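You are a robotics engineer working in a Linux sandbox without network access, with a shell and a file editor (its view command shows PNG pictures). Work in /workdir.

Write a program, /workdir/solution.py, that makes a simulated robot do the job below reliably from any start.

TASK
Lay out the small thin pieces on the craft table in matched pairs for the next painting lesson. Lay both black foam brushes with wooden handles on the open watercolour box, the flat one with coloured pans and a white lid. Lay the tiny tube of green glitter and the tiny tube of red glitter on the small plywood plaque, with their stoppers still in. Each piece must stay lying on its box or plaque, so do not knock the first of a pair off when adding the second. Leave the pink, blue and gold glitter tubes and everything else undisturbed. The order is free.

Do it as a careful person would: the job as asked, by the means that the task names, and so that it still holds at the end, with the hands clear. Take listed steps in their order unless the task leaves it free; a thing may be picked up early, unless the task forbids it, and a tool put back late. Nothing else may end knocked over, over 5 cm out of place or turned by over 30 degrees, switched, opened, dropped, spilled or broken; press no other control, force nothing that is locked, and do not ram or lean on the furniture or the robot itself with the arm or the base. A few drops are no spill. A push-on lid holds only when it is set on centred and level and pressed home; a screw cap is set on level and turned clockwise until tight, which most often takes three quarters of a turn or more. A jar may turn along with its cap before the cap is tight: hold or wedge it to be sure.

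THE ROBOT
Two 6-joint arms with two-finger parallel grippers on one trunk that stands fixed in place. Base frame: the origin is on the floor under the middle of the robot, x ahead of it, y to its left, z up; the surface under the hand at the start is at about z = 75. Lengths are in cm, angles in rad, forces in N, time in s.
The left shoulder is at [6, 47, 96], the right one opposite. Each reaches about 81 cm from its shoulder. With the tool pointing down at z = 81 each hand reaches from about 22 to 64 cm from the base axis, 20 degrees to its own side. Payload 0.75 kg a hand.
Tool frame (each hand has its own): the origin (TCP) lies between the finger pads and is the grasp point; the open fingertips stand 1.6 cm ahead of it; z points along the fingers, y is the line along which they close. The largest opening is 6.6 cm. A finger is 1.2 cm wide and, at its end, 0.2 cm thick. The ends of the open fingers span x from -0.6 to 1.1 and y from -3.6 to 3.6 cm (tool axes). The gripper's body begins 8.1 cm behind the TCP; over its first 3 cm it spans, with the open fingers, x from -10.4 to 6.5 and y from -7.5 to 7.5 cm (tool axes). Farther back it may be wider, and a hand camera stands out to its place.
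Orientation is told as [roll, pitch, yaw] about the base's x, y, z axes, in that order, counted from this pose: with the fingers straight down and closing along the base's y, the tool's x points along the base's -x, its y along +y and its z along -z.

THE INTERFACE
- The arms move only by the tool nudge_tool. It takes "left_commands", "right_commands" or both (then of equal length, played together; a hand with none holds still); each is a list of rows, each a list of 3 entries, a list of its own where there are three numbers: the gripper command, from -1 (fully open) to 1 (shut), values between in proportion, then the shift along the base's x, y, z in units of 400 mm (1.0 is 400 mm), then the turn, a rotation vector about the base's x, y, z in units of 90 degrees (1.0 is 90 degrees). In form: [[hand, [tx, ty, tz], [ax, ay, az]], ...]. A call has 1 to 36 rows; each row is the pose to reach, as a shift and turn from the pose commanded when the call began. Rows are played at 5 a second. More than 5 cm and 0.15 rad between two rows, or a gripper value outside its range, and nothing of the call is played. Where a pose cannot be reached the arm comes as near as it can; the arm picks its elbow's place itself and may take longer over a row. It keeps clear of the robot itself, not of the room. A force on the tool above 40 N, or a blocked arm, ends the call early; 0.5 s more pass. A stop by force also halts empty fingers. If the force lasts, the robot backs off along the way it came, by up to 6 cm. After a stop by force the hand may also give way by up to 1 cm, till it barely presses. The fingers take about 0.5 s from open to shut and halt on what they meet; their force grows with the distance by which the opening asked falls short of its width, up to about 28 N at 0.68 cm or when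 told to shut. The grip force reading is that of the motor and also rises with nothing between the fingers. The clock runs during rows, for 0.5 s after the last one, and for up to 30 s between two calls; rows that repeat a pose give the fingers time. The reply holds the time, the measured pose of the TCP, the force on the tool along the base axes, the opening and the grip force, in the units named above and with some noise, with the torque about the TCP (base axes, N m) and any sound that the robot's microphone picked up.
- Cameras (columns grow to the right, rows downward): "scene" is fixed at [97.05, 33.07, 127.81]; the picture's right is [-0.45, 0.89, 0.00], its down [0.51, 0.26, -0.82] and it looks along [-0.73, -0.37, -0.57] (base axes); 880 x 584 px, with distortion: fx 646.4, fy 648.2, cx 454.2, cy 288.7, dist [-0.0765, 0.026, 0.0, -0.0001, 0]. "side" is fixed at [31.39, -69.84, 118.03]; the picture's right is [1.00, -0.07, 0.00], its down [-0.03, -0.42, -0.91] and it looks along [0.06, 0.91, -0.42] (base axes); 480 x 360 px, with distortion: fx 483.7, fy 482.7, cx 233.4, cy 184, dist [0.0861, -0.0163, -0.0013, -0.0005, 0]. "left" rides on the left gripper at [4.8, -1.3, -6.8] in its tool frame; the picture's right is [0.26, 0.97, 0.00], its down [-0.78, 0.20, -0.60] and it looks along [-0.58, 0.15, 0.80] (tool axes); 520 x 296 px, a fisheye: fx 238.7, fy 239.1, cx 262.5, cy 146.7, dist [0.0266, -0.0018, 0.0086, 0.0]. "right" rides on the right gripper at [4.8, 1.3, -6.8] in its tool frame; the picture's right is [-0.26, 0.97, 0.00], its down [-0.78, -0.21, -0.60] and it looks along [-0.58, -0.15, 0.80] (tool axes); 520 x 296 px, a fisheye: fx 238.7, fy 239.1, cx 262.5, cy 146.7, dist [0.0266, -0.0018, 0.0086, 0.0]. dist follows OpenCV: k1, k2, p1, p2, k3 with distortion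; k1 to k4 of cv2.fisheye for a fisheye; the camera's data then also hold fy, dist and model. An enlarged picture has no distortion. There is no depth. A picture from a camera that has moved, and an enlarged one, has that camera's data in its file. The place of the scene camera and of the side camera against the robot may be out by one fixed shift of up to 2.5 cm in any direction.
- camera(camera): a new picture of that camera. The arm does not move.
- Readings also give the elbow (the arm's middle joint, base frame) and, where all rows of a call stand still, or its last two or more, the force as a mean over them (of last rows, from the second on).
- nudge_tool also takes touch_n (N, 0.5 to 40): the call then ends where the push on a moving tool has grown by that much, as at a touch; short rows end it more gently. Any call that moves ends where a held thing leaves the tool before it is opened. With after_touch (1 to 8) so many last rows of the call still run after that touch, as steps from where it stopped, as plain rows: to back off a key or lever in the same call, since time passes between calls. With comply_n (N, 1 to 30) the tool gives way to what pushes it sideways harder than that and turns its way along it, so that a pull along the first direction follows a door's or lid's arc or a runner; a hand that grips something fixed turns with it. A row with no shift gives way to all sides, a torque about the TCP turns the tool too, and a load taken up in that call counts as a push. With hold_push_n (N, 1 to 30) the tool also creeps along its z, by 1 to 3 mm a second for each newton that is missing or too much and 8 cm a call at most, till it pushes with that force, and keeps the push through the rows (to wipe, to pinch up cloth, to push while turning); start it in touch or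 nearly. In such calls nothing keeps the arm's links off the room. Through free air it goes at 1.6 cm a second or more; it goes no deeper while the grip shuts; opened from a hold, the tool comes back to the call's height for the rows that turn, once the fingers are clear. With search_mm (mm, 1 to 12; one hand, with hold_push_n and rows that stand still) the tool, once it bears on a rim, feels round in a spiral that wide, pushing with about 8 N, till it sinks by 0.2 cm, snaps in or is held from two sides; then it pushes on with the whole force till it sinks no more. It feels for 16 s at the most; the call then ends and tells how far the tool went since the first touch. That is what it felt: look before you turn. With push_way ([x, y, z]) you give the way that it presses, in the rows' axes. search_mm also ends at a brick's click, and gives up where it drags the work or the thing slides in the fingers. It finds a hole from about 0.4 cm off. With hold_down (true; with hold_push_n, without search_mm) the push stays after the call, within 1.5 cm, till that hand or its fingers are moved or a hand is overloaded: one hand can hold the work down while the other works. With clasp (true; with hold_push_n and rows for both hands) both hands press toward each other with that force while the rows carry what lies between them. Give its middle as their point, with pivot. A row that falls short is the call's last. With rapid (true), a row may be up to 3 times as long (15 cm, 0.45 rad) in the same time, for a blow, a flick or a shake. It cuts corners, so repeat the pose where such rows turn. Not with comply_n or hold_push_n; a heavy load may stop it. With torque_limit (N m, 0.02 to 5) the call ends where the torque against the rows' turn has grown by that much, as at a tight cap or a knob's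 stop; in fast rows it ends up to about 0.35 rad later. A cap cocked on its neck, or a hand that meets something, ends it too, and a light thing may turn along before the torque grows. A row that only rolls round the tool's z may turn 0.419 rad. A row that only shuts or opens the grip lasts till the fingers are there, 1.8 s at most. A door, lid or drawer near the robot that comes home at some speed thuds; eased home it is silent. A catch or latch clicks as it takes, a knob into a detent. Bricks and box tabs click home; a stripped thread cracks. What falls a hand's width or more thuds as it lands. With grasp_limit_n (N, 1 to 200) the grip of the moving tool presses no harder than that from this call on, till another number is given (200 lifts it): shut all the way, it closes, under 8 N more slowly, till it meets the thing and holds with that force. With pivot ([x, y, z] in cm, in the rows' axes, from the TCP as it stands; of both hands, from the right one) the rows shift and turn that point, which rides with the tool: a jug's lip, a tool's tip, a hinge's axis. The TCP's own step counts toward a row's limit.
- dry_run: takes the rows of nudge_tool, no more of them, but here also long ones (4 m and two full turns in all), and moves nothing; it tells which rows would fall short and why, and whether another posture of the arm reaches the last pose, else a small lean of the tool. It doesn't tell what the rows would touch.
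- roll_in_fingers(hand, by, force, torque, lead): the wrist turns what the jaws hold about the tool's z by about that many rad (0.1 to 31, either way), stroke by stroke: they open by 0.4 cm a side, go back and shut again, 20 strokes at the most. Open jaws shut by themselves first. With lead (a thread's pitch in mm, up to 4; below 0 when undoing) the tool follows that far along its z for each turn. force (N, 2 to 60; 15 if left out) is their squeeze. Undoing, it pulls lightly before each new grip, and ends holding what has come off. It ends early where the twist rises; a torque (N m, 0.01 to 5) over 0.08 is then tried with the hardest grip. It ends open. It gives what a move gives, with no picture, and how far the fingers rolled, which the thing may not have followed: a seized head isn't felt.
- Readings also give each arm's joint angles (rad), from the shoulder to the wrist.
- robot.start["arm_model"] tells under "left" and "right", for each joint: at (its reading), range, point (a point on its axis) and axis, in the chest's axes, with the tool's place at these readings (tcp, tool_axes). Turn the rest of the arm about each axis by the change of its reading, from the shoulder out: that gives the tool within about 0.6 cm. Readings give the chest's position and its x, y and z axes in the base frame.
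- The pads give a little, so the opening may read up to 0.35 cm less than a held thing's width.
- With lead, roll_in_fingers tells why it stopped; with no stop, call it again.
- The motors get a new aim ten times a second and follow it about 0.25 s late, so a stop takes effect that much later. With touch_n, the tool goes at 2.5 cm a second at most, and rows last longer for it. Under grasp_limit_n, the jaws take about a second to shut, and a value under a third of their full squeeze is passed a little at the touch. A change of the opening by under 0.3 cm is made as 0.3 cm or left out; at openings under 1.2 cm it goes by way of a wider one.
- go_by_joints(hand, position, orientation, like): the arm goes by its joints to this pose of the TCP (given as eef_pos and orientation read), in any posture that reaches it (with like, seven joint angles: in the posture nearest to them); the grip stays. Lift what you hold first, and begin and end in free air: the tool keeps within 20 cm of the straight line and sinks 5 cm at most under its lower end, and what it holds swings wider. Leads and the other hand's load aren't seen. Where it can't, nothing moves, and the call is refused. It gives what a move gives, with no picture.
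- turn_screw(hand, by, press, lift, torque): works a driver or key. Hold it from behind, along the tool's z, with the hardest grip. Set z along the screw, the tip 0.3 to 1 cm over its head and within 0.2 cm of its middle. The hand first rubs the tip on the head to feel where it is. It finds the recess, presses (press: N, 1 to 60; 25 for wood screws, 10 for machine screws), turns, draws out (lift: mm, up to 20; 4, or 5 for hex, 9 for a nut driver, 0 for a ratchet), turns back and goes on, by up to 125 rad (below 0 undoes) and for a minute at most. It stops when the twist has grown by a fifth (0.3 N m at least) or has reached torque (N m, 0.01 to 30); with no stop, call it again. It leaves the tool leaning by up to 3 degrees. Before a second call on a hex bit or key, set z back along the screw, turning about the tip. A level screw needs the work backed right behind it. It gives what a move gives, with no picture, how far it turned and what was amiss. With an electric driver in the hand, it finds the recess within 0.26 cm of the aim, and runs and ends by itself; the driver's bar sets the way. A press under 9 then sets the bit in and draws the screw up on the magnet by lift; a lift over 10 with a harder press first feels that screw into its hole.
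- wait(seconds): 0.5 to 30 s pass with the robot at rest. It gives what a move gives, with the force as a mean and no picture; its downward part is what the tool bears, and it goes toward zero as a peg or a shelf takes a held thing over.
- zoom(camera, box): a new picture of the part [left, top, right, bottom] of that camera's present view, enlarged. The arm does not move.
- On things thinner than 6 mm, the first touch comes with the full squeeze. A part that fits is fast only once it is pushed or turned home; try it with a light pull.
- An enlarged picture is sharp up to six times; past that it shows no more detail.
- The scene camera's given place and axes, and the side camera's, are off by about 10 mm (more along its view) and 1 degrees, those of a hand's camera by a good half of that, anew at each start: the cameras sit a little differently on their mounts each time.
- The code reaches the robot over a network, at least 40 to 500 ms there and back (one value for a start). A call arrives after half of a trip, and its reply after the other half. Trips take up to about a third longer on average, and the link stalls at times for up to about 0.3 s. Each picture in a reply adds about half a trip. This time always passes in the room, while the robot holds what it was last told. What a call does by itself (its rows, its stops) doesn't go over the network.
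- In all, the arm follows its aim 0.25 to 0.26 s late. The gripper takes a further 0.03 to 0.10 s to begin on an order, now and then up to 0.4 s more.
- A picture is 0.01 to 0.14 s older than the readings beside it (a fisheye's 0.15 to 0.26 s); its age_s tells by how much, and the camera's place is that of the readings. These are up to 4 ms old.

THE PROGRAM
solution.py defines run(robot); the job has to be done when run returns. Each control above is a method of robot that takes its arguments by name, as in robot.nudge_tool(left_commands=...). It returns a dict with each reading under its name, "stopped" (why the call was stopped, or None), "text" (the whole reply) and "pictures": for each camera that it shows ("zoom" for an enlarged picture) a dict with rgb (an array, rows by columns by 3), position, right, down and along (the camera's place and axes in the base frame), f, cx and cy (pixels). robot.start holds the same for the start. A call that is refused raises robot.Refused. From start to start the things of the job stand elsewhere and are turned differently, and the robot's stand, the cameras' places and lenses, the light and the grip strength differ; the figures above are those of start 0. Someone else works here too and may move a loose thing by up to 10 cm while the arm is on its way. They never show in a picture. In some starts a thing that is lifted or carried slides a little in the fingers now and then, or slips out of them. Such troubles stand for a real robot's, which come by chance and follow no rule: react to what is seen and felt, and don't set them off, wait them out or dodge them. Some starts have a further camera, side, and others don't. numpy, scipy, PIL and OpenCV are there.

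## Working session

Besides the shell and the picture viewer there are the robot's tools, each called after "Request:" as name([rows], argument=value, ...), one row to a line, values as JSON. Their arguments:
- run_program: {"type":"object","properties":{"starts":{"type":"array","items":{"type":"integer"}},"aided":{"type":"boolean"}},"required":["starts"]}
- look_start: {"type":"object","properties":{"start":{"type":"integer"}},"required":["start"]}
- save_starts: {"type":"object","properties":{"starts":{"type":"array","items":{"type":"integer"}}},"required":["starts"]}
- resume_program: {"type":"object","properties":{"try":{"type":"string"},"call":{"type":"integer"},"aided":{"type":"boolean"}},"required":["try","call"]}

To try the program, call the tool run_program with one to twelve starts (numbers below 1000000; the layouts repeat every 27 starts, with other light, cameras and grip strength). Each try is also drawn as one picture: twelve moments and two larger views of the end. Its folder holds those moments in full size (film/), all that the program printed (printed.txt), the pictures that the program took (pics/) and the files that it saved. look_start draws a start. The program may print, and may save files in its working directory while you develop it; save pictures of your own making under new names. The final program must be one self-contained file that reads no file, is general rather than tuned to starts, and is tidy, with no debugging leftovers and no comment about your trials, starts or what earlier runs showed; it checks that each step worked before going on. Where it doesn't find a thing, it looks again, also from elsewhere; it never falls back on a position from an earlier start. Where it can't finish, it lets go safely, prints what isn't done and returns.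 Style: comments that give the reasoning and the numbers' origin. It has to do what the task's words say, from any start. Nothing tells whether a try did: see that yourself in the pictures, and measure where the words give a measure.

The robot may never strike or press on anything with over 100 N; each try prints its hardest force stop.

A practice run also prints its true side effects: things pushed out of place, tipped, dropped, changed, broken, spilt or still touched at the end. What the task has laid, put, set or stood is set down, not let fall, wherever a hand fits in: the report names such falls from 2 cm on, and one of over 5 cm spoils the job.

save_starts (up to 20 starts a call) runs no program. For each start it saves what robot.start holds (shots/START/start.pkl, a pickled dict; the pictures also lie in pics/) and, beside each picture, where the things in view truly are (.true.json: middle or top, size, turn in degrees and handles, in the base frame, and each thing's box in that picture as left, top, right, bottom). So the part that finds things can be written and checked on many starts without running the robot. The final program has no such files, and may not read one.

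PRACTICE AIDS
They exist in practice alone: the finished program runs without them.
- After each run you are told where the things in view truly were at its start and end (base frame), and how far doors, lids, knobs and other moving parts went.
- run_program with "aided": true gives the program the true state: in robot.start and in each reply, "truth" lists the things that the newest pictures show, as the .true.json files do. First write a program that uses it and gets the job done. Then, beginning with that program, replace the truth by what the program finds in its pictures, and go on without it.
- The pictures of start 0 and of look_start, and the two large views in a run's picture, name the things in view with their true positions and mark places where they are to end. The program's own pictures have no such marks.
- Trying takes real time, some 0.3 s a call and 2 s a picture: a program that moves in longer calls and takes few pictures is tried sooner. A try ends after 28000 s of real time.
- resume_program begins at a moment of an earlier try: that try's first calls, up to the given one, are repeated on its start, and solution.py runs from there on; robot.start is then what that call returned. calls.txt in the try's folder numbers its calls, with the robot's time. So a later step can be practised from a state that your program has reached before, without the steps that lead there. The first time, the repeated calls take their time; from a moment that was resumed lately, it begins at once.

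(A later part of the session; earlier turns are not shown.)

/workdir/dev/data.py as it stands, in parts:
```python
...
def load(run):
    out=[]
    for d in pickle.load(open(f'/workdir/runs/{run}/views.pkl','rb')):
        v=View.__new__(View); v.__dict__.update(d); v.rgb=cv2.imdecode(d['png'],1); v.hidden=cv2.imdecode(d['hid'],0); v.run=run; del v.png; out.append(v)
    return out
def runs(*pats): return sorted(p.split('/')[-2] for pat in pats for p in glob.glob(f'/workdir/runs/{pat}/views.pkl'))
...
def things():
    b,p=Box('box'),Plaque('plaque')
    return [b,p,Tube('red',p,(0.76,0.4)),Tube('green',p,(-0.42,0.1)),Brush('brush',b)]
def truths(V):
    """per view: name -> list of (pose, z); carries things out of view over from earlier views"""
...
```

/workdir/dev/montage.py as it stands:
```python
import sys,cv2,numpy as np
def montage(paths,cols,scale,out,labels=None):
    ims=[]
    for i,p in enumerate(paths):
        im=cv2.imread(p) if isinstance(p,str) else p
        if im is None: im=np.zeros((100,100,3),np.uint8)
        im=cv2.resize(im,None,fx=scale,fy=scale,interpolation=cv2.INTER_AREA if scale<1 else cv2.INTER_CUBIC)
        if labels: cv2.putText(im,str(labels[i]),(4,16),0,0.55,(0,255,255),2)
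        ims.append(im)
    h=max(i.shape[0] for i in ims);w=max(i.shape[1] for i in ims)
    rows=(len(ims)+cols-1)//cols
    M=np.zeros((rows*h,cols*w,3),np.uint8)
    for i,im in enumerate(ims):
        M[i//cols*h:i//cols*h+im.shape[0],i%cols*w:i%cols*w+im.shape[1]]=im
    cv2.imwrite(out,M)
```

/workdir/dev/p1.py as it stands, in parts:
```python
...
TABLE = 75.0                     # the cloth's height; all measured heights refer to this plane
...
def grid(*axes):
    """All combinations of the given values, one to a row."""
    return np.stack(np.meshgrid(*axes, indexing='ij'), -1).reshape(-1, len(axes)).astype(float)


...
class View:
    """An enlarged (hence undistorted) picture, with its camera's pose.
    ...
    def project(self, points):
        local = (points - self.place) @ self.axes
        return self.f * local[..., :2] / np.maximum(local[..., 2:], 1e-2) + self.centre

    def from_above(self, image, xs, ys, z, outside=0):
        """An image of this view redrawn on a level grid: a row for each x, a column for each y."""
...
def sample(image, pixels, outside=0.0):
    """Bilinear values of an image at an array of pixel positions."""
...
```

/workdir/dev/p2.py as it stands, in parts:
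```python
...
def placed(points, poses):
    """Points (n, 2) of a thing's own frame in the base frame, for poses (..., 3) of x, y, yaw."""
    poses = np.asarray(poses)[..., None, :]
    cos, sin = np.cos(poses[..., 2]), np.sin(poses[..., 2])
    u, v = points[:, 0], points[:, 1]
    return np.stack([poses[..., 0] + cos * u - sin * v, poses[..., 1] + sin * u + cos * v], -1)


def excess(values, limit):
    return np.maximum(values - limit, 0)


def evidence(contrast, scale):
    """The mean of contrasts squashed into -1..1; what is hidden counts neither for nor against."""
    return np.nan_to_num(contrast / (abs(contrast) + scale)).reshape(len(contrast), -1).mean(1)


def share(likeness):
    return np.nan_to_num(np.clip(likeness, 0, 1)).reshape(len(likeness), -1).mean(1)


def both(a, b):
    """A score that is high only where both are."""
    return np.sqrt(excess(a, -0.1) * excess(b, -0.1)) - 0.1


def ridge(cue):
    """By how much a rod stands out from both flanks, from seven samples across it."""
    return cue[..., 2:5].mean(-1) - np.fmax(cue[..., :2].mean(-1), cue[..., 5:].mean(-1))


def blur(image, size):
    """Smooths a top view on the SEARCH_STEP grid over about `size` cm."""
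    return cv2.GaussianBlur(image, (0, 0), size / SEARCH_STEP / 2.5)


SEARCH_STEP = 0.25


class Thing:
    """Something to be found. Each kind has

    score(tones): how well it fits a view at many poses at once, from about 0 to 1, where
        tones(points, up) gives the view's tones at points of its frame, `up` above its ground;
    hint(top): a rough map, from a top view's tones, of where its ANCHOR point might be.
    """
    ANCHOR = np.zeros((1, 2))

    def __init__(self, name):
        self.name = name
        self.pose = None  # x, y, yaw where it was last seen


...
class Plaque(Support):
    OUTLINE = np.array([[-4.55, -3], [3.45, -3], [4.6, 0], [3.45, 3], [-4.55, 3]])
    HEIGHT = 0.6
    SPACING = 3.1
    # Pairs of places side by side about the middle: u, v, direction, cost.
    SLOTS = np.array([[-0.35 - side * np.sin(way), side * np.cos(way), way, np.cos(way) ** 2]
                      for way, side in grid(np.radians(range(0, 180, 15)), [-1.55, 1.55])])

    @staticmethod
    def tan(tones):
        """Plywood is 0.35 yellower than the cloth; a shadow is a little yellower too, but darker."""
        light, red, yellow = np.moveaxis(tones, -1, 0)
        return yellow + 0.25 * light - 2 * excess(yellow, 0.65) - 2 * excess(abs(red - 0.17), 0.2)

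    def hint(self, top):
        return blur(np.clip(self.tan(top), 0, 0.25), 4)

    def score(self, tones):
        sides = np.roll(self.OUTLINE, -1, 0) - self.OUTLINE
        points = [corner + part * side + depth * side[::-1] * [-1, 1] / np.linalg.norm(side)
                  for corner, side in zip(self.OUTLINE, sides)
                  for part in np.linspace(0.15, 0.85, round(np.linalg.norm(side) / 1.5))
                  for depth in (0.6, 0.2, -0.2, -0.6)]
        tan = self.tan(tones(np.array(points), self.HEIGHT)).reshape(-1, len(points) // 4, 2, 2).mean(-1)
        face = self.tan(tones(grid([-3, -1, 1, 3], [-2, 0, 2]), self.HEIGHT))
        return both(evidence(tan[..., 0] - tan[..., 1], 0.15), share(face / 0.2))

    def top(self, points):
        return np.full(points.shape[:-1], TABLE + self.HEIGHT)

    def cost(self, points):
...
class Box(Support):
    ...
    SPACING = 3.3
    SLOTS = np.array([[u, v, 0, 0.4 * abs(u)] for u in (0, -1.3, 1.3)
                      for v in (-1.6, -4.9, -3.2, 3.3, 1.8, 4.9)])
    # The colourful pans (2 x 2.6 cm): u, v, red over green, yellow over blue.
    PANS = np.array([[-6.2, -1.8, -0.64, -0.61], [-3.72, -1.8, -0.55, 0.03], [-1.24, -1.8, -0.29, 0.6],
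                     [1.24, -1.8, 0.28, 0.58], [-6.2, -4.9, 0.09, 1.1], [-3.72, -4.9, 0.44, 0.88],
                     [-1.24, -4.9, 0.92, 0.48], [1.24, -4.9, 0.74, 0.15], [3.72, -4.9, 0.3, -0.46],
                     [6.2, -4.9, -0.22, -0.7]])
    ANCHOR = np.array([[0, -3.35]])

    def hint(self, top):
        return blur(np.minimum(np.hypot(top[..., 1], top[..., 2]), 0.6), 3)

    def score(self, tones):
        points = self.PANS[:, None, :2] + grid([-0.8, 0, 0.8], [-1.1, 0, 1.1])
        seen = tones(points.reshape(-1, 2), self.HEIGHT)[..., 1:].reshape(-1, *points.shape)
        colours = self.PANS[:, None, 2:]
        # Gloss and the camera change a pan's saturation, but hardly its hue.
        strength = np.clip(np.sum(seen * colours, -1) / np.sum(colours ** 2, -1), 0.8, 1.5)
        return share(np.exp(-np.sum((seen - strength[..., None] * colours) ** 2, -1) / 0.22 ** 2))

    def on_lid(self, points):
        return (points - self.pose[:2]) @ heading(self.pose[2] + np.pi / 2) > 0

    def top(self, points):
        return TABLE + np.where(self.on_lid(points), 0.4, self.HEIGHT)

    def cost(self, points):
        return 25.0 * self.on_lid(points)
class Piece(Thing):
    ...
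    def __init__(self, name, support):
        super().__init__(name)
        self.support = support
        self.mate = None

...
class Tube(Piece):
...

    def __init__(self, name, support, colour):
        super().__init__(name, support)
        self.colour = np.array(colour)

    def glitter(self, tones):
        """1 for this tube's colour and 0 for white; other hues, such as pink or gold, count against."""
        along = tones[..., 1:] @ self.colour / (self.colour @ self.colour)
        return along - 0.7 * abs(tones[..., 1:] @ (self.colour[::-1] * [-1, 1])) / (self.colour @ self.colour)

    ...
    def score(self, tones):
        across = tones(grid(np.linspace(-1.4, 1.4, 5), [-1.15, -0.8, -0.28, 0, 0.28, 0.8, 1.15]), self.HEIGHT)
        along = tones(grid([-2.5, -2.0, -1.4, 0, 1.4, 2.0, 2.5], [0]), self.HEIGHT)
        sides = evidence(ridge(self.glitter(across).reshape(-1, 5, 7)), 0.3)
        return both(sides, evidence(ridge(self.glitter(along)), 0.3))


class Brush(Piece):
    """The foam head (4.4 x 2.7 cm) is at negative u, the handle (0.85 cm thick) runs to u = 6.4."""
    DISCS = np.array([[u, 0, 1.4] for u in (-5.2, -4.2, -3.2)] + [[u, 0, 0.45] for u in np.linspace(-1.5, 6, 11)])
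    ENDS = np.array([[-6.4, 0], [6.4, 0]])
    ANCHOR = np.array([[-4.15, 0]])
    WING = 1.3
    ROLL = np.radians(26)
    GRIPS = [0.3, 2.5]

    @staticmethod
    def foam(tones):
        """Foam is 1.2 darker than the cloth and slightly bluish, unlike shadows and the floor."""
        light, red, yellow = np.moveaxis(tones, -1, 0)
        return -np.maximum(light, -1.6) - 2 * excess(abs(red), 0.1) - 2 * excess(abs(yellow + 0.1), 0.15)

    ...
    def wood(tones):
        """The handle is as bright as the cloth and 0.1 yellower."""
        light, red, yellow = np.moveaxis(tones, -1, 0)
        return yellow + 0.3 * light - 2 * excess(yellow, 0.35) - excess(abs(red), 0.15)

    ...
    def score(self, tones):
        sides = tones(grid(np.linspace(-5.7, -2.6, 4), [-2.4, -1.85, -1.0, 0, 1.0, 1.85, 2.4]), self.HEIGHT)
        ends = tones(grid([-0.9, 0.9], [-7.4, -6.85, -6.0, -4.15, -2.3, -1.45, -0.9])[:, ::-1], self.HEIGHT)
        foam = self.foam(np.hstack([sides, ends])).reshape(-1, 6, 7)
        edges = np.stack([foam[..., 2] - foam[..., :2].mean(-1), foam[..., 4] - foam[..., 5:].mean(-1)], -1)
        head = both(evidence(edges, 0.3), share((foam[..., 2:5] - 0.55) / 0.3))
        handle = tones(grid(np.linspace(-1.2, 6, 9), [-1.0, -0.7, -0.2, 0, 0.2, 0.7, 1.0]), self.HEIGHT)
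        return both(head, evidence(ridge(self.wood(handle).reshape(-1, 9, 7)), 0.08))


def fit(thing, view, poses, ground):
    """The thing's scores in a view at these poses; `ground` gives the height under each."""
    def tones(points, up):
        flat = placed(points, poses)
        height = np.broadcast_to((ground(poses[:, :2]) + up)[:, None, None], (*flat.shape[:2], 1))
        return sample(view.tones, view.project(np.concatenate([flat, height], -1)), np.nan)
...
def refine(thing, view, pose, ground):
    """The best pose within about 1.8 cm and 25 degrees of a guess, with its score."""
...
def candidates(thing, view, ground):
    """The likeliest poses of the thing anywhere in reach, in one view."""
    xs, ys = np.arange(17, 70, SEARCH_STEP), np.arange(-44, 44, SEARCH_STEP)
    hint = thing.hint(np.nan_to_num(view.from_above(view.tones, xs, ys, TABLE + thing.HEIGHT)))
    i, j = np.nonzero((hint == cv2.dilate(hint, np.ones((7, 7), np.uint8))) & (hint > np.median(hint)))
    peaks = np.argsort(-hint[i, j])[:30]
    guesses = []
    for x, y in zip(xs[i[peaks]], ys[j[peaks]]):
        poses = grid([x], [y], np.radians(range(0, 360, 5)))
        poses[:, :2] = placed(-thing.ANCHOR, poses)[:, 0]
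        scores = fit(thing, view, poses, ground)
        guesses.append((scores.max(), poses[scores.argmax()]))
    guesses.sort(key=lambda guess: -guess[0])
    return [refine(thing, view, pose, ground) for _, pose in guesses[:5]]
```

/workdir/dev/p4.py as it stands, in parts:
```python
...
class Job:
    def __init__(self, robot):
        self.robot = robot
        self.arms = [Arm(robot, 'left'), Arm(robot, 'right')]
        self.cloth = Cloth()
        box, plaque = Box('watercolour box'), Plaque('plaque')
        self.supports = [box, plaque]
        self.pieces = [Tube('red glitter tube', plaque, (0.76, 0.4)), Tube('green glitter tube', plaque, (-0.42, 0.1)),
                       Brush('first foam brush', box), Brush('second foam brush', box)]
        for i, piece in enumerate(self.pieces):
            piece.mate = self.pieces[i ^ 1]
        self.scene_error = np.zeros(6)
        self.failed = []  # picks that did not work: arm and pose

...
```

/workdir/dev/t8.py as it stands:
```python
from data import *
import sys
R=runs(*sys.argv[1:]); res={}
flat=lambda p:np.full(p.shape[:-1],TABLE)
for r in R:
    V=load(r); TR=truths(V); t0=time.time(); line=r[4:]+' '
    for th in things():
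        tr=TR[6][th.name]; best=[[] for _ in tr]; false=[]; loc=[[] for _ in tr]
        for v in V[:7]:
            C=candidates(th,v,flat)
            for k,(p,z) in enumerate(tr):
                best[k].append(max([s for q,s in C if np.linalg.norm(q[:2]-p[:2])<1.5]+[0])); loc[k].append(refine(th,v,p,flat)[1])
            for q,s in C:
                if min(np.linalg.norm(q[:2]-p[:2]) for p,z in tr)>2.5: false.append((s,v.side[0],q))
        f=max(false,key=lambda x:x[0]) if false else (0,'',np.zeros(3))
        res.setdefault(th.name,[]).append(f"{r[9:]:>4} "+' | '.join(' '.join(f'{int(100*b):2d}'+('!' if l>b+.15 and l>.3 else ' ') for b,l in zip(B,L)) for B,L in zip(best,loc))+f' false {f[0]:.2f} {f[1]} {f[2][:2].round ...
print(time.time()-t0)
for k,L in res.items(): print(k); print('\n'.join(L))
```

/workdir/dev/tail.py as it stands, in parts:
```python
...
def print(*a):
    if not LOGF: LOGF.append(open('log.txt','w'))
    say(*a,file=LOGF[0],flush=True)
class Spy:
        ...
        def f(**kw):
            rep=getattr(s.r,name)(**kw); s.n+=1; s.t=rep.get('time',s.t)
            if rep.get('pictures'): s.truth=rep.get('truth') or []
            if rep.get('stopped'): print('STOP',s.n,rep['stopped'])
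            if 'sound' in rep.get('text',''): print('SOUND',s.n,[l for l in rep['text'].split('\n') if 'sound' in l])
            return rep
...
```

View /workdir/view/m.png

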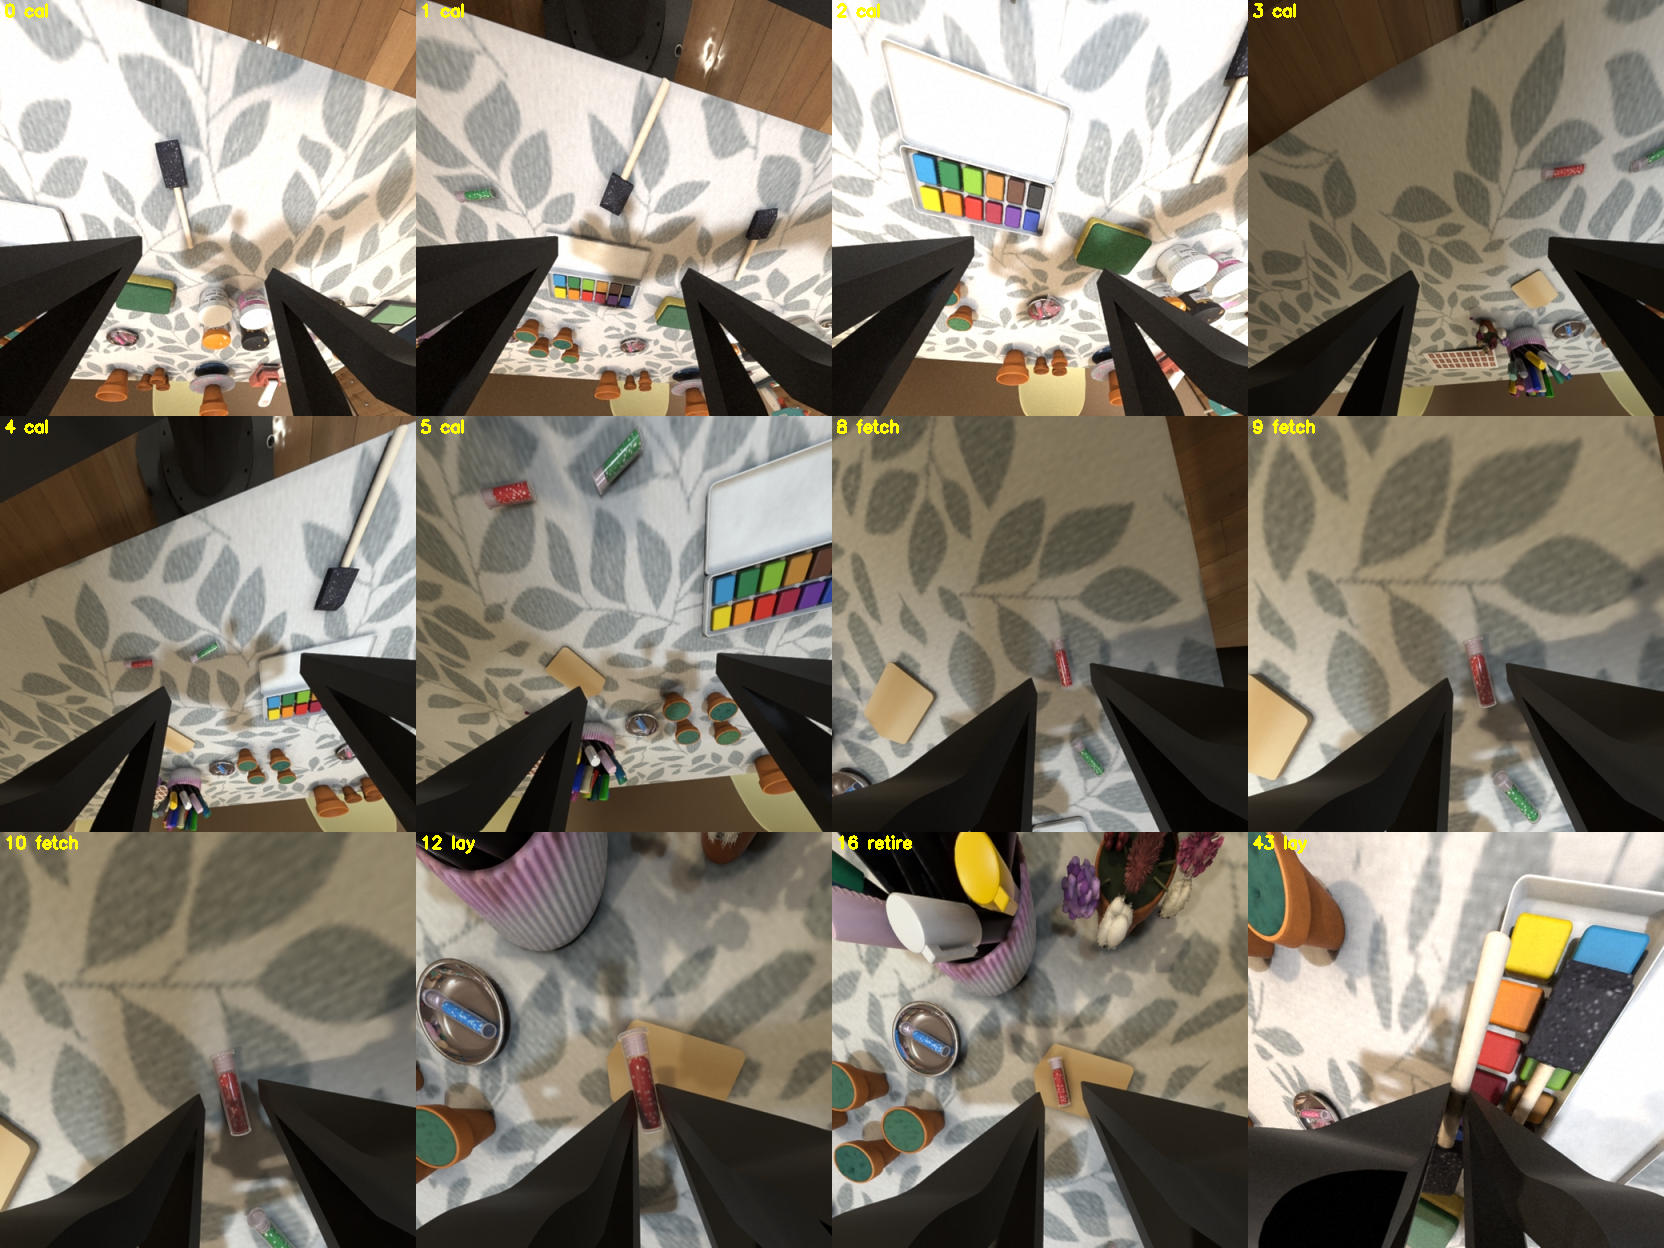

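```bash
cd /workdir/dev; cp p2.py p2_old.py; python - <<'E'
s=open('p2.py').read()
s=s.replace('''def both(a, b):
    """A score that is high only where both are."""
    return np.sqrt(excess(a, -0.1) * excess(b, -0.1)) - 0.1
''','''def both(a, b):
    """A score that is high only where both are."""
    return np.sqrt(excess(a, -0.1) * excess(b, -0.1)) - 0.1


def plain(tones):
    """1 for the cloth, lit or in shadow, and for plywood; below 0 for dark or colourful things."""
    light, red, yellow = np.moveaxis(tones, -1, 0)
    return 1 - 3 * excess(-light, 1.2) - 6 * excess(abs(red - 0.05), 0.2) - 4 * excess(abs(yellow - 0.15), 0.42)
''')
s=s.replace('''    hint(top): a rough map, from a top view's tones, of where its ANCHOR point might be.
    """
    ANCHOR = np.zeros((1, 2))
''','''    hints(top): points of its frame, each with a rough map, from a top view's tones, of where
        that point might be.
    """
''')
s=s.replace('''    def hint(self, top):
        return blur(np.clip(self.tan(top), 0, 0.25), 4)
''','''    def hints(self, top):
        return [((0, 0), blur(patches(np.clip(self.tan(top), 0, 0.25), 10), 5))]
''')
s=s.replace('''        tan = self.tan(tones(np.array(points), self.HEIGHT)).reshape(-1, len(points) // 4, 2, 2).mean(-1)
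        face = self.tan(tones(grid([-3, -1, 1, 3], [-2, 0, 2]), self.HEIGHT))
        return both(evidence(tan[..., 0] - tan[..., 1], 0.15), share(face / 0.2))
''','''        rim = tones(np.array(points), self.HEIGHT)
        tan = self.tan(rim).reshape(-1, len(points) // 4, 2, 2).mean(-1)
        face = self.tan(tones(grid([-3, -1, 1, 3], [-2, 0, 2]), self.HEIGHT))
        edges = (tan[..., 0] - np.maximum(tan[..., 1], -0.15)) * np.clip(plain(rim[:, 3::4]), 0, 1)
        return both(evidence(edges, 0.15), share(face / 0.2))
''')
s=s.replace('''    ANCHOR = np.array([[0, -3.35]])

    def hint(self, top):
        return blur(np.minimum(np.hypot(top[..., 1], top[..., 2]), 0.6), 3)

    def score(self, tones):
        points = self.PANS[:, None, :2] + grid([-0.8, 0, 0.8], [-1.1, 0, 1.1])
        seen = tones(points.reshape(-1, 2), self.HEIGHT)[..., 1:].reshape(-1, *points.shape)
        colours = self.PANS[:, None, 2:]
        # Gloss and the camera change a pan's saturation, but hardly its hue.
        strength = np.clip(np.sum(seen * colours, -1) / np.sum(colours ** 2, -1), 0.8, 1.5)
        return share(np.exp(-np.sum((seen - strength[..., None] * colours) ** 2, -1) / 0.22 ** 2))
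''','''
    @staticmethod
    def paint(tones, colour):
        # Gloss and the camera change a pan's saturation, but hardly its hue.
        strength = np.clip(np.sum(tones[..., 1:] * colour, -1) / np.sum(colour ** 2, -1), 0.8, 1.5)
        return np.exp(-np.sum((tones[..., 1:] - strength[..., None] * colour) ** 2, -1) / 0.22 ** 2)

    def hints(self, top):
        return [(pan[:2], blur(patches(self.paint(top, pan[2:]), 4), 2)) for pan in self.PANS]

    def score(self, tones):
        points = self.PANS[:, None, :2] + grid([-0.8, 0, 0.8], [-1.1, 0, 1.1])
        seen = tones(points.reshape(-1, 2), self.HEIGHT).reshape(-1, len(self.PANS), 9, 3)
        return share(self.paint(seen, self.PANS[:, None, 2:]))
''')
s=s.replace('''    def hint(self, top):
        cue = np.clip(self.glitter(top), 0, 1).astype(np.float32)
        return blur(cv2.morphologyEx(cue, cv2.MORPH_TOPHAT, np.ones((8, 8), np.uint8)), 1.5)
''','''    def hints(self, top):
        return [((0, 0), blur(patches(np.clip(self.glitter(top), 0, 1), 2), 1.5))]
''')
s=s.replace('''        sides = evidence(ridge(self.glitter(across).reshape(-1, 5, 7)), 0.3)
        return both(sides, evidence(ridge(self.glitter(along)), 0.3))
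''','''        around = tones(np.vstack([grid([-2, 0, 2], [-1.5, 1.5]), grid([-3.2, 3.2], [-0.6, 0.6])]), self.HEIGHT)
        sides = evidence(ridge(excess(self.glitter(across), 0).reshape(-1, 5, 7)), 0.3)
        ends = evidence(ridge(excess(self.glitter(along), 0)), 0.3)
        return both(sides, ends) * share(np.nan_to_num(plain(around), nan=0.8))
''')
s=s.replace('''    ANCHOR = np.array([[-4.15, 0]])
''','')
s=s.replace('''    def hint(self, top):
        cue = np.clip(self.foam(top), 0.5, 1.0)
        return blur(cue, 2) - 0.7 * blur(cue, 6)
''','''    def hints(self, top):
        return [((-4.15, 0), blur(patches(np.clip(self.foam(top), 0.5, 1.0), 6), 3))]
''')
s=s.replace('''SEARCH_STEP = 0.25
''','''def patches(image, size):
    """What is left of a top view without the areas that are more than `size` cm wide."""
    square = np.ones((int(size / SEARCH_STEP),) * 2, np.uint8)
    return cv2.morphologyEx(image.astype(np.float32), cv2.MORPH_TOPHAT, square)


SEARCH_STEP = 0.25
''')
a=s.index('    hint = thing.hint(')
s=s[:a]+'''    hints = thing.hints(np.nan_to_num(view.from_above(view.tones, xs, ys, TABLE + thing.HEIGHT)))
    guesses = []
    for anchor, hint in hints:
        i, j = np.nonzero((hint == cv2.dilate(hint, np.ones((7, 7), np.uint8))) & (hint > 0.02))
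        peaks = np.argsort(-hint[i, j])[:30 // len(hints)]
        for x, y in zip(xs[i[peaks]], ys[j[peaks]]):
            poses = grid([x], [y], np.radians(range(0, 360, 5)))
            poses[:, :2] = placed(-np.array([anchor]), poses)[:, 0]
            scores = fit(thing, view, poses, ground)
            guesses.append((scores.max(), poses[scores.argmax()]))
    guesses.sort(key=lambda guess: -guess[0])
    return [refine(thing, view, pose, ground) for _, pose in guesses[:5]]
'''
open('p2.py','w').write(s)
E
python t8.py '008*' '009*'
```

```text
2.42978572845459
box
  17  0   0  63   0  73  78  97  false 0.20 l [ 20. -11.]
   2  0  79  98   0  42  92  98  false 0.19 l [59. 37.]
  24  0  54  98   0  30  97  98  false 0.21 r [ 58. -15.]
 111  0  71  87   0  50  89  98  false 0.16 r [ 24. -47.]
 112  0  89  58   0   0  50  98  false 0.22 r [ 69. -15.]
 113  0  78  87   0  25  96  98  false 0.21 r [ 17. -20.]
 117 20  67  98   0   0  97  99  false 0.22 r [ 63. -15.]
 119  0  40  60   0  77  57  98  false 0.19 l [71. 34.]
 120  0   0  74   0  76  54  98  false 0.21 l [22. 15.]
 127  0  86  82   0  89  73  98  false 0.20 r [ 24. -49.]
 129  0   0  91   0  72  95  98  false 0.20 r [ 17. -38.]
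 133  0  70  69   0  22   0  97  false 0.21 r [ 18. -25.]
plaque
  17  0   0   0   0! 75  71   0! false 0.55 l [22. 31.]
   2  0   0   0  57   0! 80  76  false 0.48 l [42.  7.]
  24  0   0   0  52  79  77  78  false 0.49 r [ 70. -44.]
 111  0   0   0  78  45  67  79  false 0.43 l [59. 38.]
 112  0   0  56   0  76  78  78  false 0.56 l [22. 32.]
 113  0   0  62   0  75  78  80  false 0.50 s [20. -4.]
 117  0   0   0  68   0  64  73  false 0.54 s [19.  8.]
 119  0   0   0  69  66   0! 80  false 0.56 l [22. 31.]
 120  0   0   0   0! 64  55  81  false 0.52 l [23. 31.]
 127  0   0   0  77   0  59  77  false 0.49 l [20. 34.]
 129  0   0   0  79   0  81  81  false 0.50 s [20.  5.]
 133  0   0   0  40  64  68  78  false 0.54 r [23.  5.]
red
  17  0   0   0  71   0  76  74  false 0.48 r [ 67. -38.]
   2  0   0   0  70  75   0  68  false 0.55 r [50.  4.]
  24  0   0   0  74  75  73  72  false 0.56 r [38.  2.]
 111  0   0   0  71  73  78  73  false 0.49 l [51.  3.]
 112  0   0   0  68   0  77  74  false 0.49 r [55.  6.]
 113  0   0   0  68  71  76  75  false 0.55 l [54.  5.]
 117  0   0   0  72  72  77  68  false 0.54 s [ 56. -41.]
 119  0   0   0  64   0  76  72  false 0.58 s [ 63. -41.]
 120  0   0   0  68   0  75  66  false 0.46 r [70. -7.]
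 127  0   0   0  73  71  77  67  false 0.51 s [70.  9.]
 129  0   0   0  68  72  73  75  false 0.46 l [51. -3.]
 133  0  68   0  63  48  77  73  false 0.50 r [ 66. -33.]
green
  17  0   0   0  74  57  76  75  false 0.50 l [59. 23.]
   2  0  78   0   0  75   0  61  false 0.55 l [71.  1.]
  24  0  63   0  76  76  64  65  false 0.47 l [50. 22.]
 111  0  78   0   0  73  70  70  false 0.51 s [ 70. -28.]
 112  0  72   0  74  63  77  68  false 0.54 l [60. 22.]
 113  0  78   0  68  71  72  72  false 0.51 r [68. -1.]
 117  0  78   0  76  71  77  63  false 0.65 s [ 67. -11.]
 119  0  68   0  68  54  75  66  false 0.55 l [63. 22.]
 120  0  75   0  72  61  74  69  false 0.56 l [59. 22.]
 127  0  77   0  76  74  73  70  false 0.64 l [49.  0.]
 129  0   0   0  78  63  77  69  false 0.44 r [ 68. -18.]
 133  0  43  24  69  60  77  67  false 0.52 r [60.  2.]
brush
  17  0   0  67   0  71  59  77  | 54  78  78   0  59   0  77  false 0.63 r [57. -7.]
   2  0  80   0   0  78   0  75  | 76  60  79   0   0   0  79  false 0.74 r [ 73. -24.]
  24  0  66   0   0  78   0  75  |  0  79   0   0  79   0  77  false 0.72 r [ 75. -32.]
 111  0  76   0   0  77   0  77  | 68  72  37   0   0   0  76  false 0.55 l [49.  6.]
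 112 64  73  80   0   0  66  75  | 75  76  60   0  64   0  79  false 0.54 s [52.  3.]
 113  0  78   0   0  78   0  74  | 75  75   0   0  68   0  77  false 0.67 s [ 66. -35.]
 117  0  69   0   0  71   0   0! |  0  75  77   0  67  64  72  false 0.64 r [46.  2.]
 119  0  76  55   0  48  41  78  | 77  71  67   0  59   0  72  false 0.64 s [ 70. -36.]
 120 79  76  56   0  50   0  74  |  0  76  73   0   0   0  66  false 0.47 r [52. -5.]
 127  0  77  29   0  79   0  77  | 74  31  77   0   0   0  78  false 0.69 s [ 67. -48.]
 129  0  79   0   0  79   0  76  | 78  76  78   0   0   0  77  false 0.73 r [46. -5.]
 133  0  77   0   0  57   0  75  | 68  79   0   0   0   0  80  false 0.63 l [60.  7.]
```

```bash
cd /workdir/dev; cat > t9.py <<'E'
from data import *
import sys
R=runs(*sys.argv[2:]); flat=lambda p:np.full(p.shape[:-1],TABLE)
def crop(v,th,q,half=9):
    xs,ys=np.arange(q[0]-half,q[0]+half,.075),np.arange(q[1]-half,q[1]+half,.075)
    im=np.ascontiguousarray(v.from_above(v.rgb,xs,ys,TABLE+th.HEIGHT)[...,::-1])
    P=placed(th.OUTLINE if hasattr(th,'OUTLINE') else th.ENDS,q); P=((P-[xs[0],ys[0]])/.075)[:,::-1]
    for p in P: cv2.circle(im,tuple(int(x) for x in p),3,(255,0,255),-1)
    return im
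if __name__=='__main__':
  F=[]
  for r in R:
    V=load(r); TR=truths(V)
    for th in things():
        if th.name not in sys.argv[1]: continue
        tr=TR[6][th.name]
        for v in V[:7]:
            for q,s in candidates(th,v,flat):
                if min(np.linalg.norm(q[:2]-p[:2]) for p,z in tr)>2.5 and s>.45: F.append((s,f'{r[9:]} {th.name} {s:.2f} {v.side[0]}',crop(v,th,q)))
  F.sort(key=lambda x:-x[0]); F=F[:28]
  montage([f[2] for f in F],7,1,'/workdir/view/m.png',[f[1] for f in F])
E
python t9.py brush '008*' '009*'
```

```text
(no output)
```

View /workdir/view/m.png

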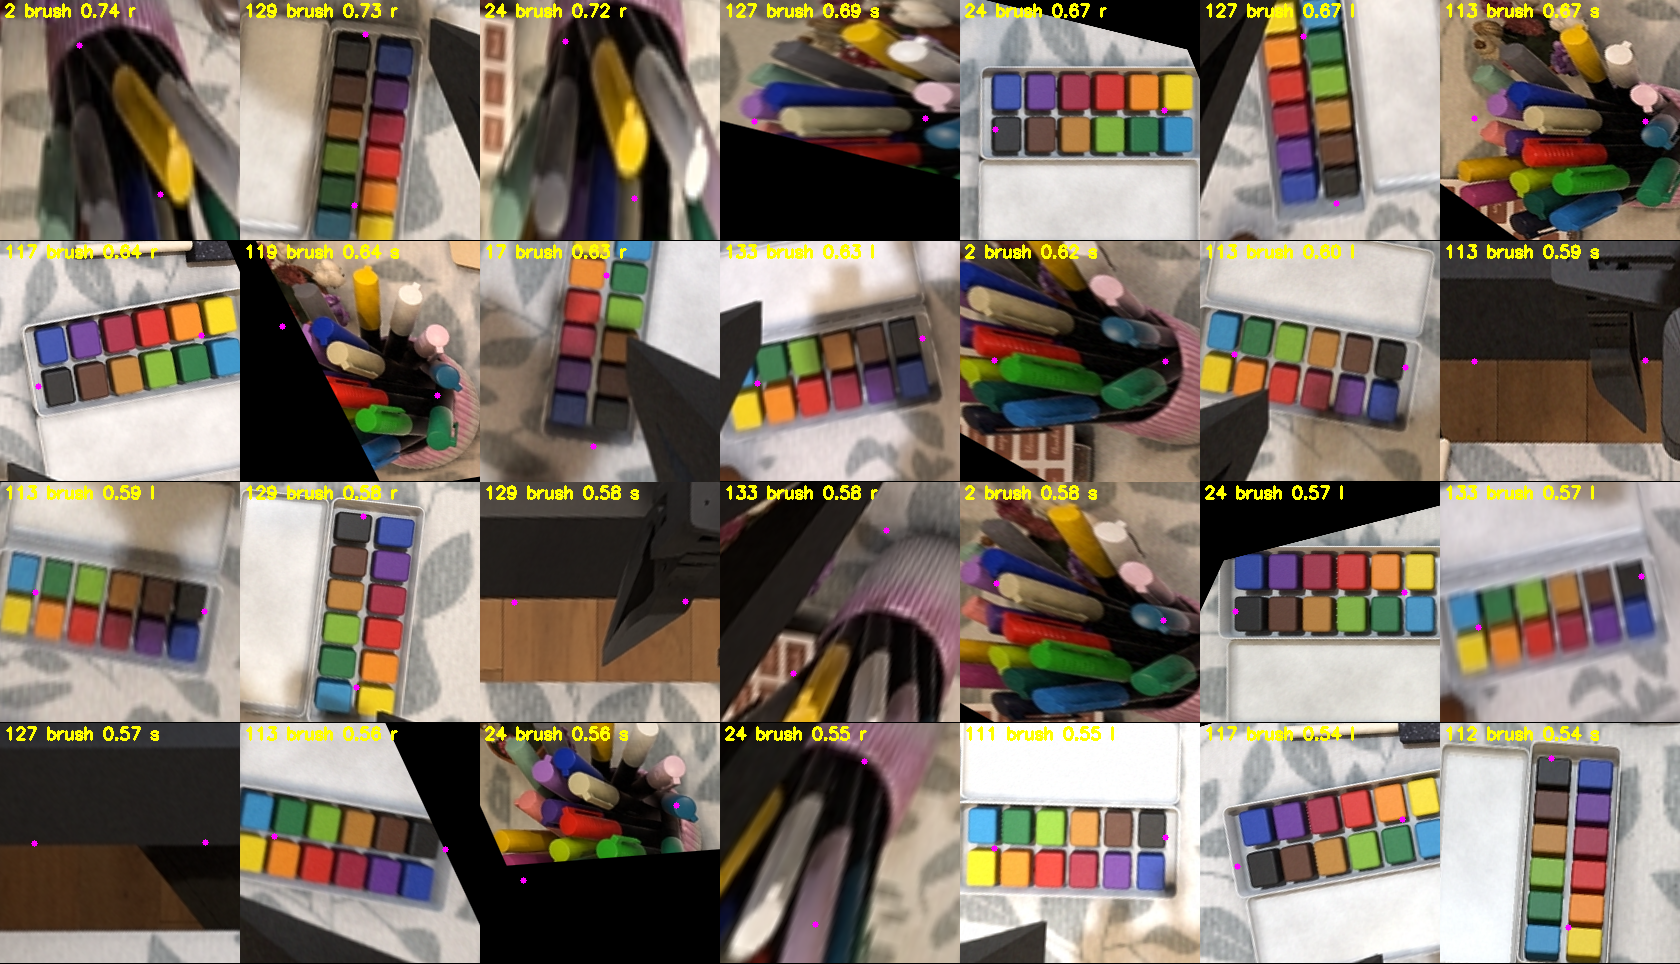

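```bash
cd /workdir/dev; cat > t10.py <<'E'
from data import *
import sys
R=runs(*sys.argv[1:]); S={}
for r in R:
    V=load(r); TR=truths(V)
    for v,tr in zip(V,TR):
        if v.tag=='lay': continue
        for th in things()[2:]:
            for p,z in tr[th.name]:
                if z>77.3: continue
                g=lambda q:np.full(q.shape[:-1],z-.6)
                px=v.project(np.array([*p[:2],z]))
                if not(0<px[0]<v.rgb.shape[1] and 0<px[1]<v.rgb.shape[0]): continue
                q,s=refine(th,v,p,g)
                if s<.55: continue
                def T(pts): 
                    f=placed(pts,q); return sample(v.tones,v.project(np.column_stack([f,np.full(len(f),z)])),np.nan)
                k=('on ' if z>75.9 else '')+v.side[0].replace('r','h').replace('l','h')
                if th.name=='brush':
                    S.setdefault('handle '+k,[]).append(T(grid(np.linspace(-1.2,6,9),[-.25,0,.25]))); S.setdefault('head '+k,[]).append(T(grid(np.linspace(-5.8,-2.5,5),[-.9,0,.9])))
                else: S.setdefault(th.name+' '+k,[]).append(T(grid(np.linspace(-1.4,1.4,5),[-.25,0,.25])))
        v.__dict__.pop('tones',None)
for k in sorted(S):
    A=np.vstack(S[k]); print(f'{k:12}',len(S[k]),*[np.nanpercentile(A[:,i],[1,5,50,95,99]) for i in range(3)])
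E
python t10.py '008*' '009*'
```

```text
green h      96 [-1.25 -1.13 -0.65 -0.14  0.02] [-0.65 -0.59 -0.37 -0.14 -0.06] [-0.13 -0.08  0.08  0.18  0.21]
green on h   22 [-1.08 -0.96 -0.58 -0.19 -0.01] [-0.66 -0.58 -0.35 -0.11  0.11] [-0.04 -0.01  0.14  0.27  0.31]
green on s   37 [-1.07 -0.91 -0.58 -0.28 -0.19] [-0.55 -0.53 -0.33 -0.19  0.01] [0.03 0.05 0.16 0.27 0.35]
green s      31 [-0.98 -0.89 -0.53 -0.15 -0.08] [-0.5  -0.46 -0.3  -0.2  -0.18] [0.   0.02 0.1  0.18 0.2 ]
handle h     171 [-1.3  -0.94 -0.1   0.23  0.33] [-0.02  0.02  0.07  0.18  0.21] [0.02 0.06 0.15 0.34 0.37]
handle on h  26 [-0.98 -0.82 -0.39  0.07  0.11] [0.02 0.03 0.14 0.19 0.22] [0.05 0.08 0.28 0.36 0.4 ]
handle on s  40 [-0.49 -0.3   0.05  0.13  0.16] [-0.05 -0.03  0.05  0.1   0.14] [0.02 0.05 0.11 0.21 0.29]
handle s     116 [-0.34 -0.23  0.04  0.14  0.17] [-0.04 -0.02  0.04  0.09  0.11] [0.02 0.05 0.1  0.19 0.24]
head h       171 [-2.5  -2.04 -1.24 -0.87 -0.61] [-0.04 -0.02  0.01  0.12  0.16] [-0.18 -0.15 -0.1   0.1   0.16]
head on h    26 [-2.66 -1.97 -1.43 -1.01 -0.52] [-0.03 -0.02  0.03  0.12  0.16] [-0.17 -0.14 -0.06  0.1   0.28]
head on s    40 [-1.94 -1.7  -1.18 -0.96 -0.8 ] [-0.04 -0.03 -0.    0.08  0.16] [-0.18 -0.16 -0.12  0.04  0.13]
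head s       116 [-1.84 -1.67 -1.18 -0.96 -0.87] [-0.04 -0.03 -0.    0.04  0.06] [-0.16 -0.15 -0.12 -0.04  0.03]
red h        82 [-1.22 -1.09 -0.76 -0.24 -0.09] [0.23 0.34 0.69 1.02 1.1 ] [0.01 0.07 0.31 0.51 0.55]
red on h     31 [-1.05 -0.95 -0.64 -0.25 -0.12] [0.17 0.36 0.7  0.98 1.05] [0.11 0.2  0.4  0.51 0.55]
red on s     42 [-1.05 -0.92 -0.59 -0.22 -0.16] [0.35 0.41 0.66 0.86 0.95] [0.14 0.17 0.36 0.5  0.54]
red s        29 [-1.21 -1.06 -0.83 -0.51 -0.42] [0.38 0.51 0.72 0.9  0.94] [0.22 0.27 0.39 0.5  0.53]
```

```bash
cd /workdir/dev; python - <<'E'
s=open('p2.py').read()
a=s.index('def plain('); b=s.index('def ridge(')
s=s[:a]+'''def within(tones, ranges):
    """The share of tones that lie in a material's ranges; a hidden one is given the benefit of doubt."""
    beyond = excess(np.maximum(ranges[:, 0] - tones, tones - ranges[:, 1]), 0) @ [3, 10, 10]
    return share(np.nan_to_num(1 - beyond, nan=0.85))


'''+s[b:]
s=s.replace('''SEARCH_STEP = 0.25
''','''SEARCH_STEP = 0.25
# The ranges of light, red and yellow (see View.tones) in which 98 % of a material's pixels fall,
# in the light as well as in the hand's shadow. PLAIN is the cloth or the plywood.
PLAIN = np.array([[-1.2, 1.0], [-0.15, 0.3], [-0.25, 0.6]])
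PLYWOOD = np.array([[-1.2, 0.3], [0.05, 0.35], [0.2, 0.7]])
HANDLE = np.array([[-1.2, 0.4], [-0.05, 0.22], [0.02, 0.4]])
FOAM = np.array([[-4.0, -0.75], [-0.05, 0.16], [-0.2, 0.16]])
RED_GLITTER = np.array([[-1.25, 0.0], [0.3, 1.15], [0.05, 0.6]])
GREEN_GLITTER = np.array([[-1.25, 0.0], [-0.7, -0.12], [-0.13, 0.33]])
''')
s=s.replace('''        face = self.tan(tones(grid([-3, -1, 1, 3], [-2, 0, 2]), self.HEIGHT))
        edges = (tan[..., 0] - np.maximum(tan[..., 1], -0.15)) * np.clip(plain(rim[:, 3::4]), 0, 1)
        return both(evidence(edges, 0.15), share(face / 0.2))
''','''        face = tones(grid([-3.8, -1.5, 0.7, 3], [-2.4, 0, 2.4]), self.HEIGHT)
        return both(evidence(tan[..., 0] - tan[..., 1], 0.15), within(face, PLYWOOD)) * within(rim[:, 3::4], PLAIN)
''')
s=s.replace('''    def __init__(self, name, support, colour):
        super().__init__(name, support)
        self.colour = np.array(colour)
''','''    def __init__(self, name, support, ranges):
        super().__init__(name, support)
        self.ranges = ranges
        self.colour = ranges[1:].mean(1)
''')
s=s.replace('''        return both(sides, ends) * share(np.nan_to_num(plain(around), nan=0.8))
''','''        inside = across.reshape(-1, 5, 7, 3)[:, :, 2:5]
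        return both(sides, ends) * within(inside, self.ranges) * within(around, PLAIN)
''')
s=s.replace('''        head = both(evidence(edges, 0.3), share((foam[..., 2:5] - 0.55) / 0.3))
        handle = tones(grid(np.linspace(-1.2, 6, 9), [-1.0, -0.7, -0.2, 0, 0.2, 0.7, 1.0]), self.HEIGHT)
        return both(head, evidence(ridge(self.wood(handle).reshape(-1, 9, 7)), 0.08))
''','''        handle = tones(grid(np.linspace(-1.2, 6, 9), [-1.0, -0.7, -0.25, 0, 0.25, 0.7, 1.0]), self.HEIGHT)
        handle = handle.reshape(-1, 9, 7, 3)
        shape = both(evidence(edges, 0.3), evidence(ridge(self.wood(handle)), 0.08))
        head = tones(grid(np.linspace(-5.9, -2.4, 7), [-0.9, 0, 0.9]), self.HEIGHT)
        return shape * within(head, FOAM) * within(handle[:, :, 2:5], HANDLE)
''')
open('p2.py','w').write(s)
s=open('data.py').read().replace("(0.76,0.4)","RED_GLITTER").replace("(-0.42,0.1)","GREEN_GLITTER"); open('data.py','w').write(s)
s=open('p4.py').read().replace("(0.76, 0.4)","RED_GLITTER").replace("(-0.42, 0.1)","GREEN_GLITTER"); open('p4.py','w').write(s)
E
python t8.py '008*' '009*' | tail -n +15; python t9.py brush,red,green,plaque '008*' '009*'
```

```text
plaque
  17  0   0   0!  0! 75  69   0! false 0.54 l [22. 31.]
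   2  0   0   0  58   0! 80  76  false 0.46 r [ 43. -35.]
  24  0   0   0  52  79  78  78  false 0.48 r [ 70. -43.]
 111  0   0   0  76  43  68  79  false 0.47 l [60. 15.]
 112  0   0  54   0  76  78  78  false 0.54 l [23. 32.]
 113  0   0  59   0  75  78  80  false 0.48 s [ 29. -34.]
 117  0   0   0  67   0! 63  70  false 0.49 s [19.  8.]
 119  0   0   0  59  64   0! 80  false 0.55 l [22. 31.]
 120  0   0   0  36  62  64  81  false 0.51 l [23. 14.]
 127  0   0   0  77   0  62  77  false 0.51 l [19. 34.]
 129  0   0   0  79   0  81  81  false 0.49 l [19. 33.]
 133  0   0   0  42  63  70  78  false 0.53 r [23.  5.]
red
  17  0   0   0  73   0  77  76  false 0.41 r [ 72. -42.]
   2  0  13   0  73  76   0  69  false 0.47 l [51.  7.]
  24  0   0   0  76  76  75  73  false 0.45 r [ 59. -42.]
 111  0   0   0  74  73  79  73  false 0.47 l [71. 15.]
 112  0   0   0  71   0  78  75  false 0.38 r [ 71. -42.]
 113  0   0   0  70  71  77  76  false 0.51 l [71. 15.]
 117  0   0   0  75  72  78  69  false 0.45 r [ 65. -42.]
 119  0   0   0  67   0  77  73  false 0.44 r [ 71. -42.]
 120  0   0   0  71   0  76  67  false 0.44 l [58. 41.]
 127  0   0   0  74  72  78  68  false 0.45 s [69.  9.]
 129  0   0   0  70  72  73  75  false 0.40 l [71.  6.]
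 133  0  69   0  67  35  77  74  false 0.47 l [62.  8.]
green
  17  0   0   0  75  57  76  75  false 0.49 l [59. 23.]
   2  0  78   0   8  75   0  61  false 0.57 l [71.  1.]
  24  0  59   0  76  76  59  66  false 0.52 l [51. 22.]
 111  0  78   0   0  73  74  71  false 0.39 l [ 68. -10.]
 112  0  74   0  75  63  77  69  false 0.55 l [60. 22.]
 113  0  78   0  69  72  73  72  false 0.50 r [69. -1.]
 117  0  78   0  77  71  78  63  false 0.66 s [ 67. -12.]
 119  0  68   0  69  55  76  66  false 0.51 l [63. 22.]
 120  0  75   0  73  62  74  69  false 0.57 l [59. 22.]
 127  0  78   0  76  74  74  71  false 0.38 l [49.  0.]
 129  0   0   0  78  63  76  70  false 0.46 r [ 68. -18.]
 133  0  33   9  70  61  77  67  false 0.45 r [60.  2.]
brush
  17  0   0  57   0  61  52  71  | 47  73  73   0  49   0  73  false 0.33 s [24. 27.]
   2  0  75   0   0  72   0  68  | 71  47  72   0   0   0  74  false 0.32 s [19. 22.]
  24  0  52   0   0  73   0  69  |  0  73   0   0  74   0  72  false 0.39 r [ 74. -35.]
 111  0  72   0   0  71   0  72  | 64  67  29   0   0   0  70  false 0.25 s [ 62. -30.]
 112 57  66  75   0   0  56  69  | 70  71  53   0  53   0  74  false 0.25 s [ 44. -42.]
 113  0  73   0   0  72   0  69  | 70  70  12   0  61   0  71  false 0.42 s [ 66. -35.]
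 117  0  56   0   0  64   0   0! | 18  66  72   0  56  53  67  false 0.29 s [ 38. -44.]
 119  0  66  47   0  40  33  72  | 72  66  60   0  51   0  67  false 0.37 s [ 70. -36.]
 120 74  70   0!  0  44   0  68  |  0  70  68   0   0   0  59  false 0.20 l [73. 45.]
 127  0  71  20   0  73  18  72  | 68  24  71   0  16   0  73  false 0.28 r [60. -9.]
 129  0  73   0   0  74   0  71  | 73  70  73   0   0   0  72  false 0.38 r [ 70. -41.]
 133  0  71   0   0  49   0  70  | 55  74   0   0   0   0  75  false 0.36 r [ 73. -32.]
```

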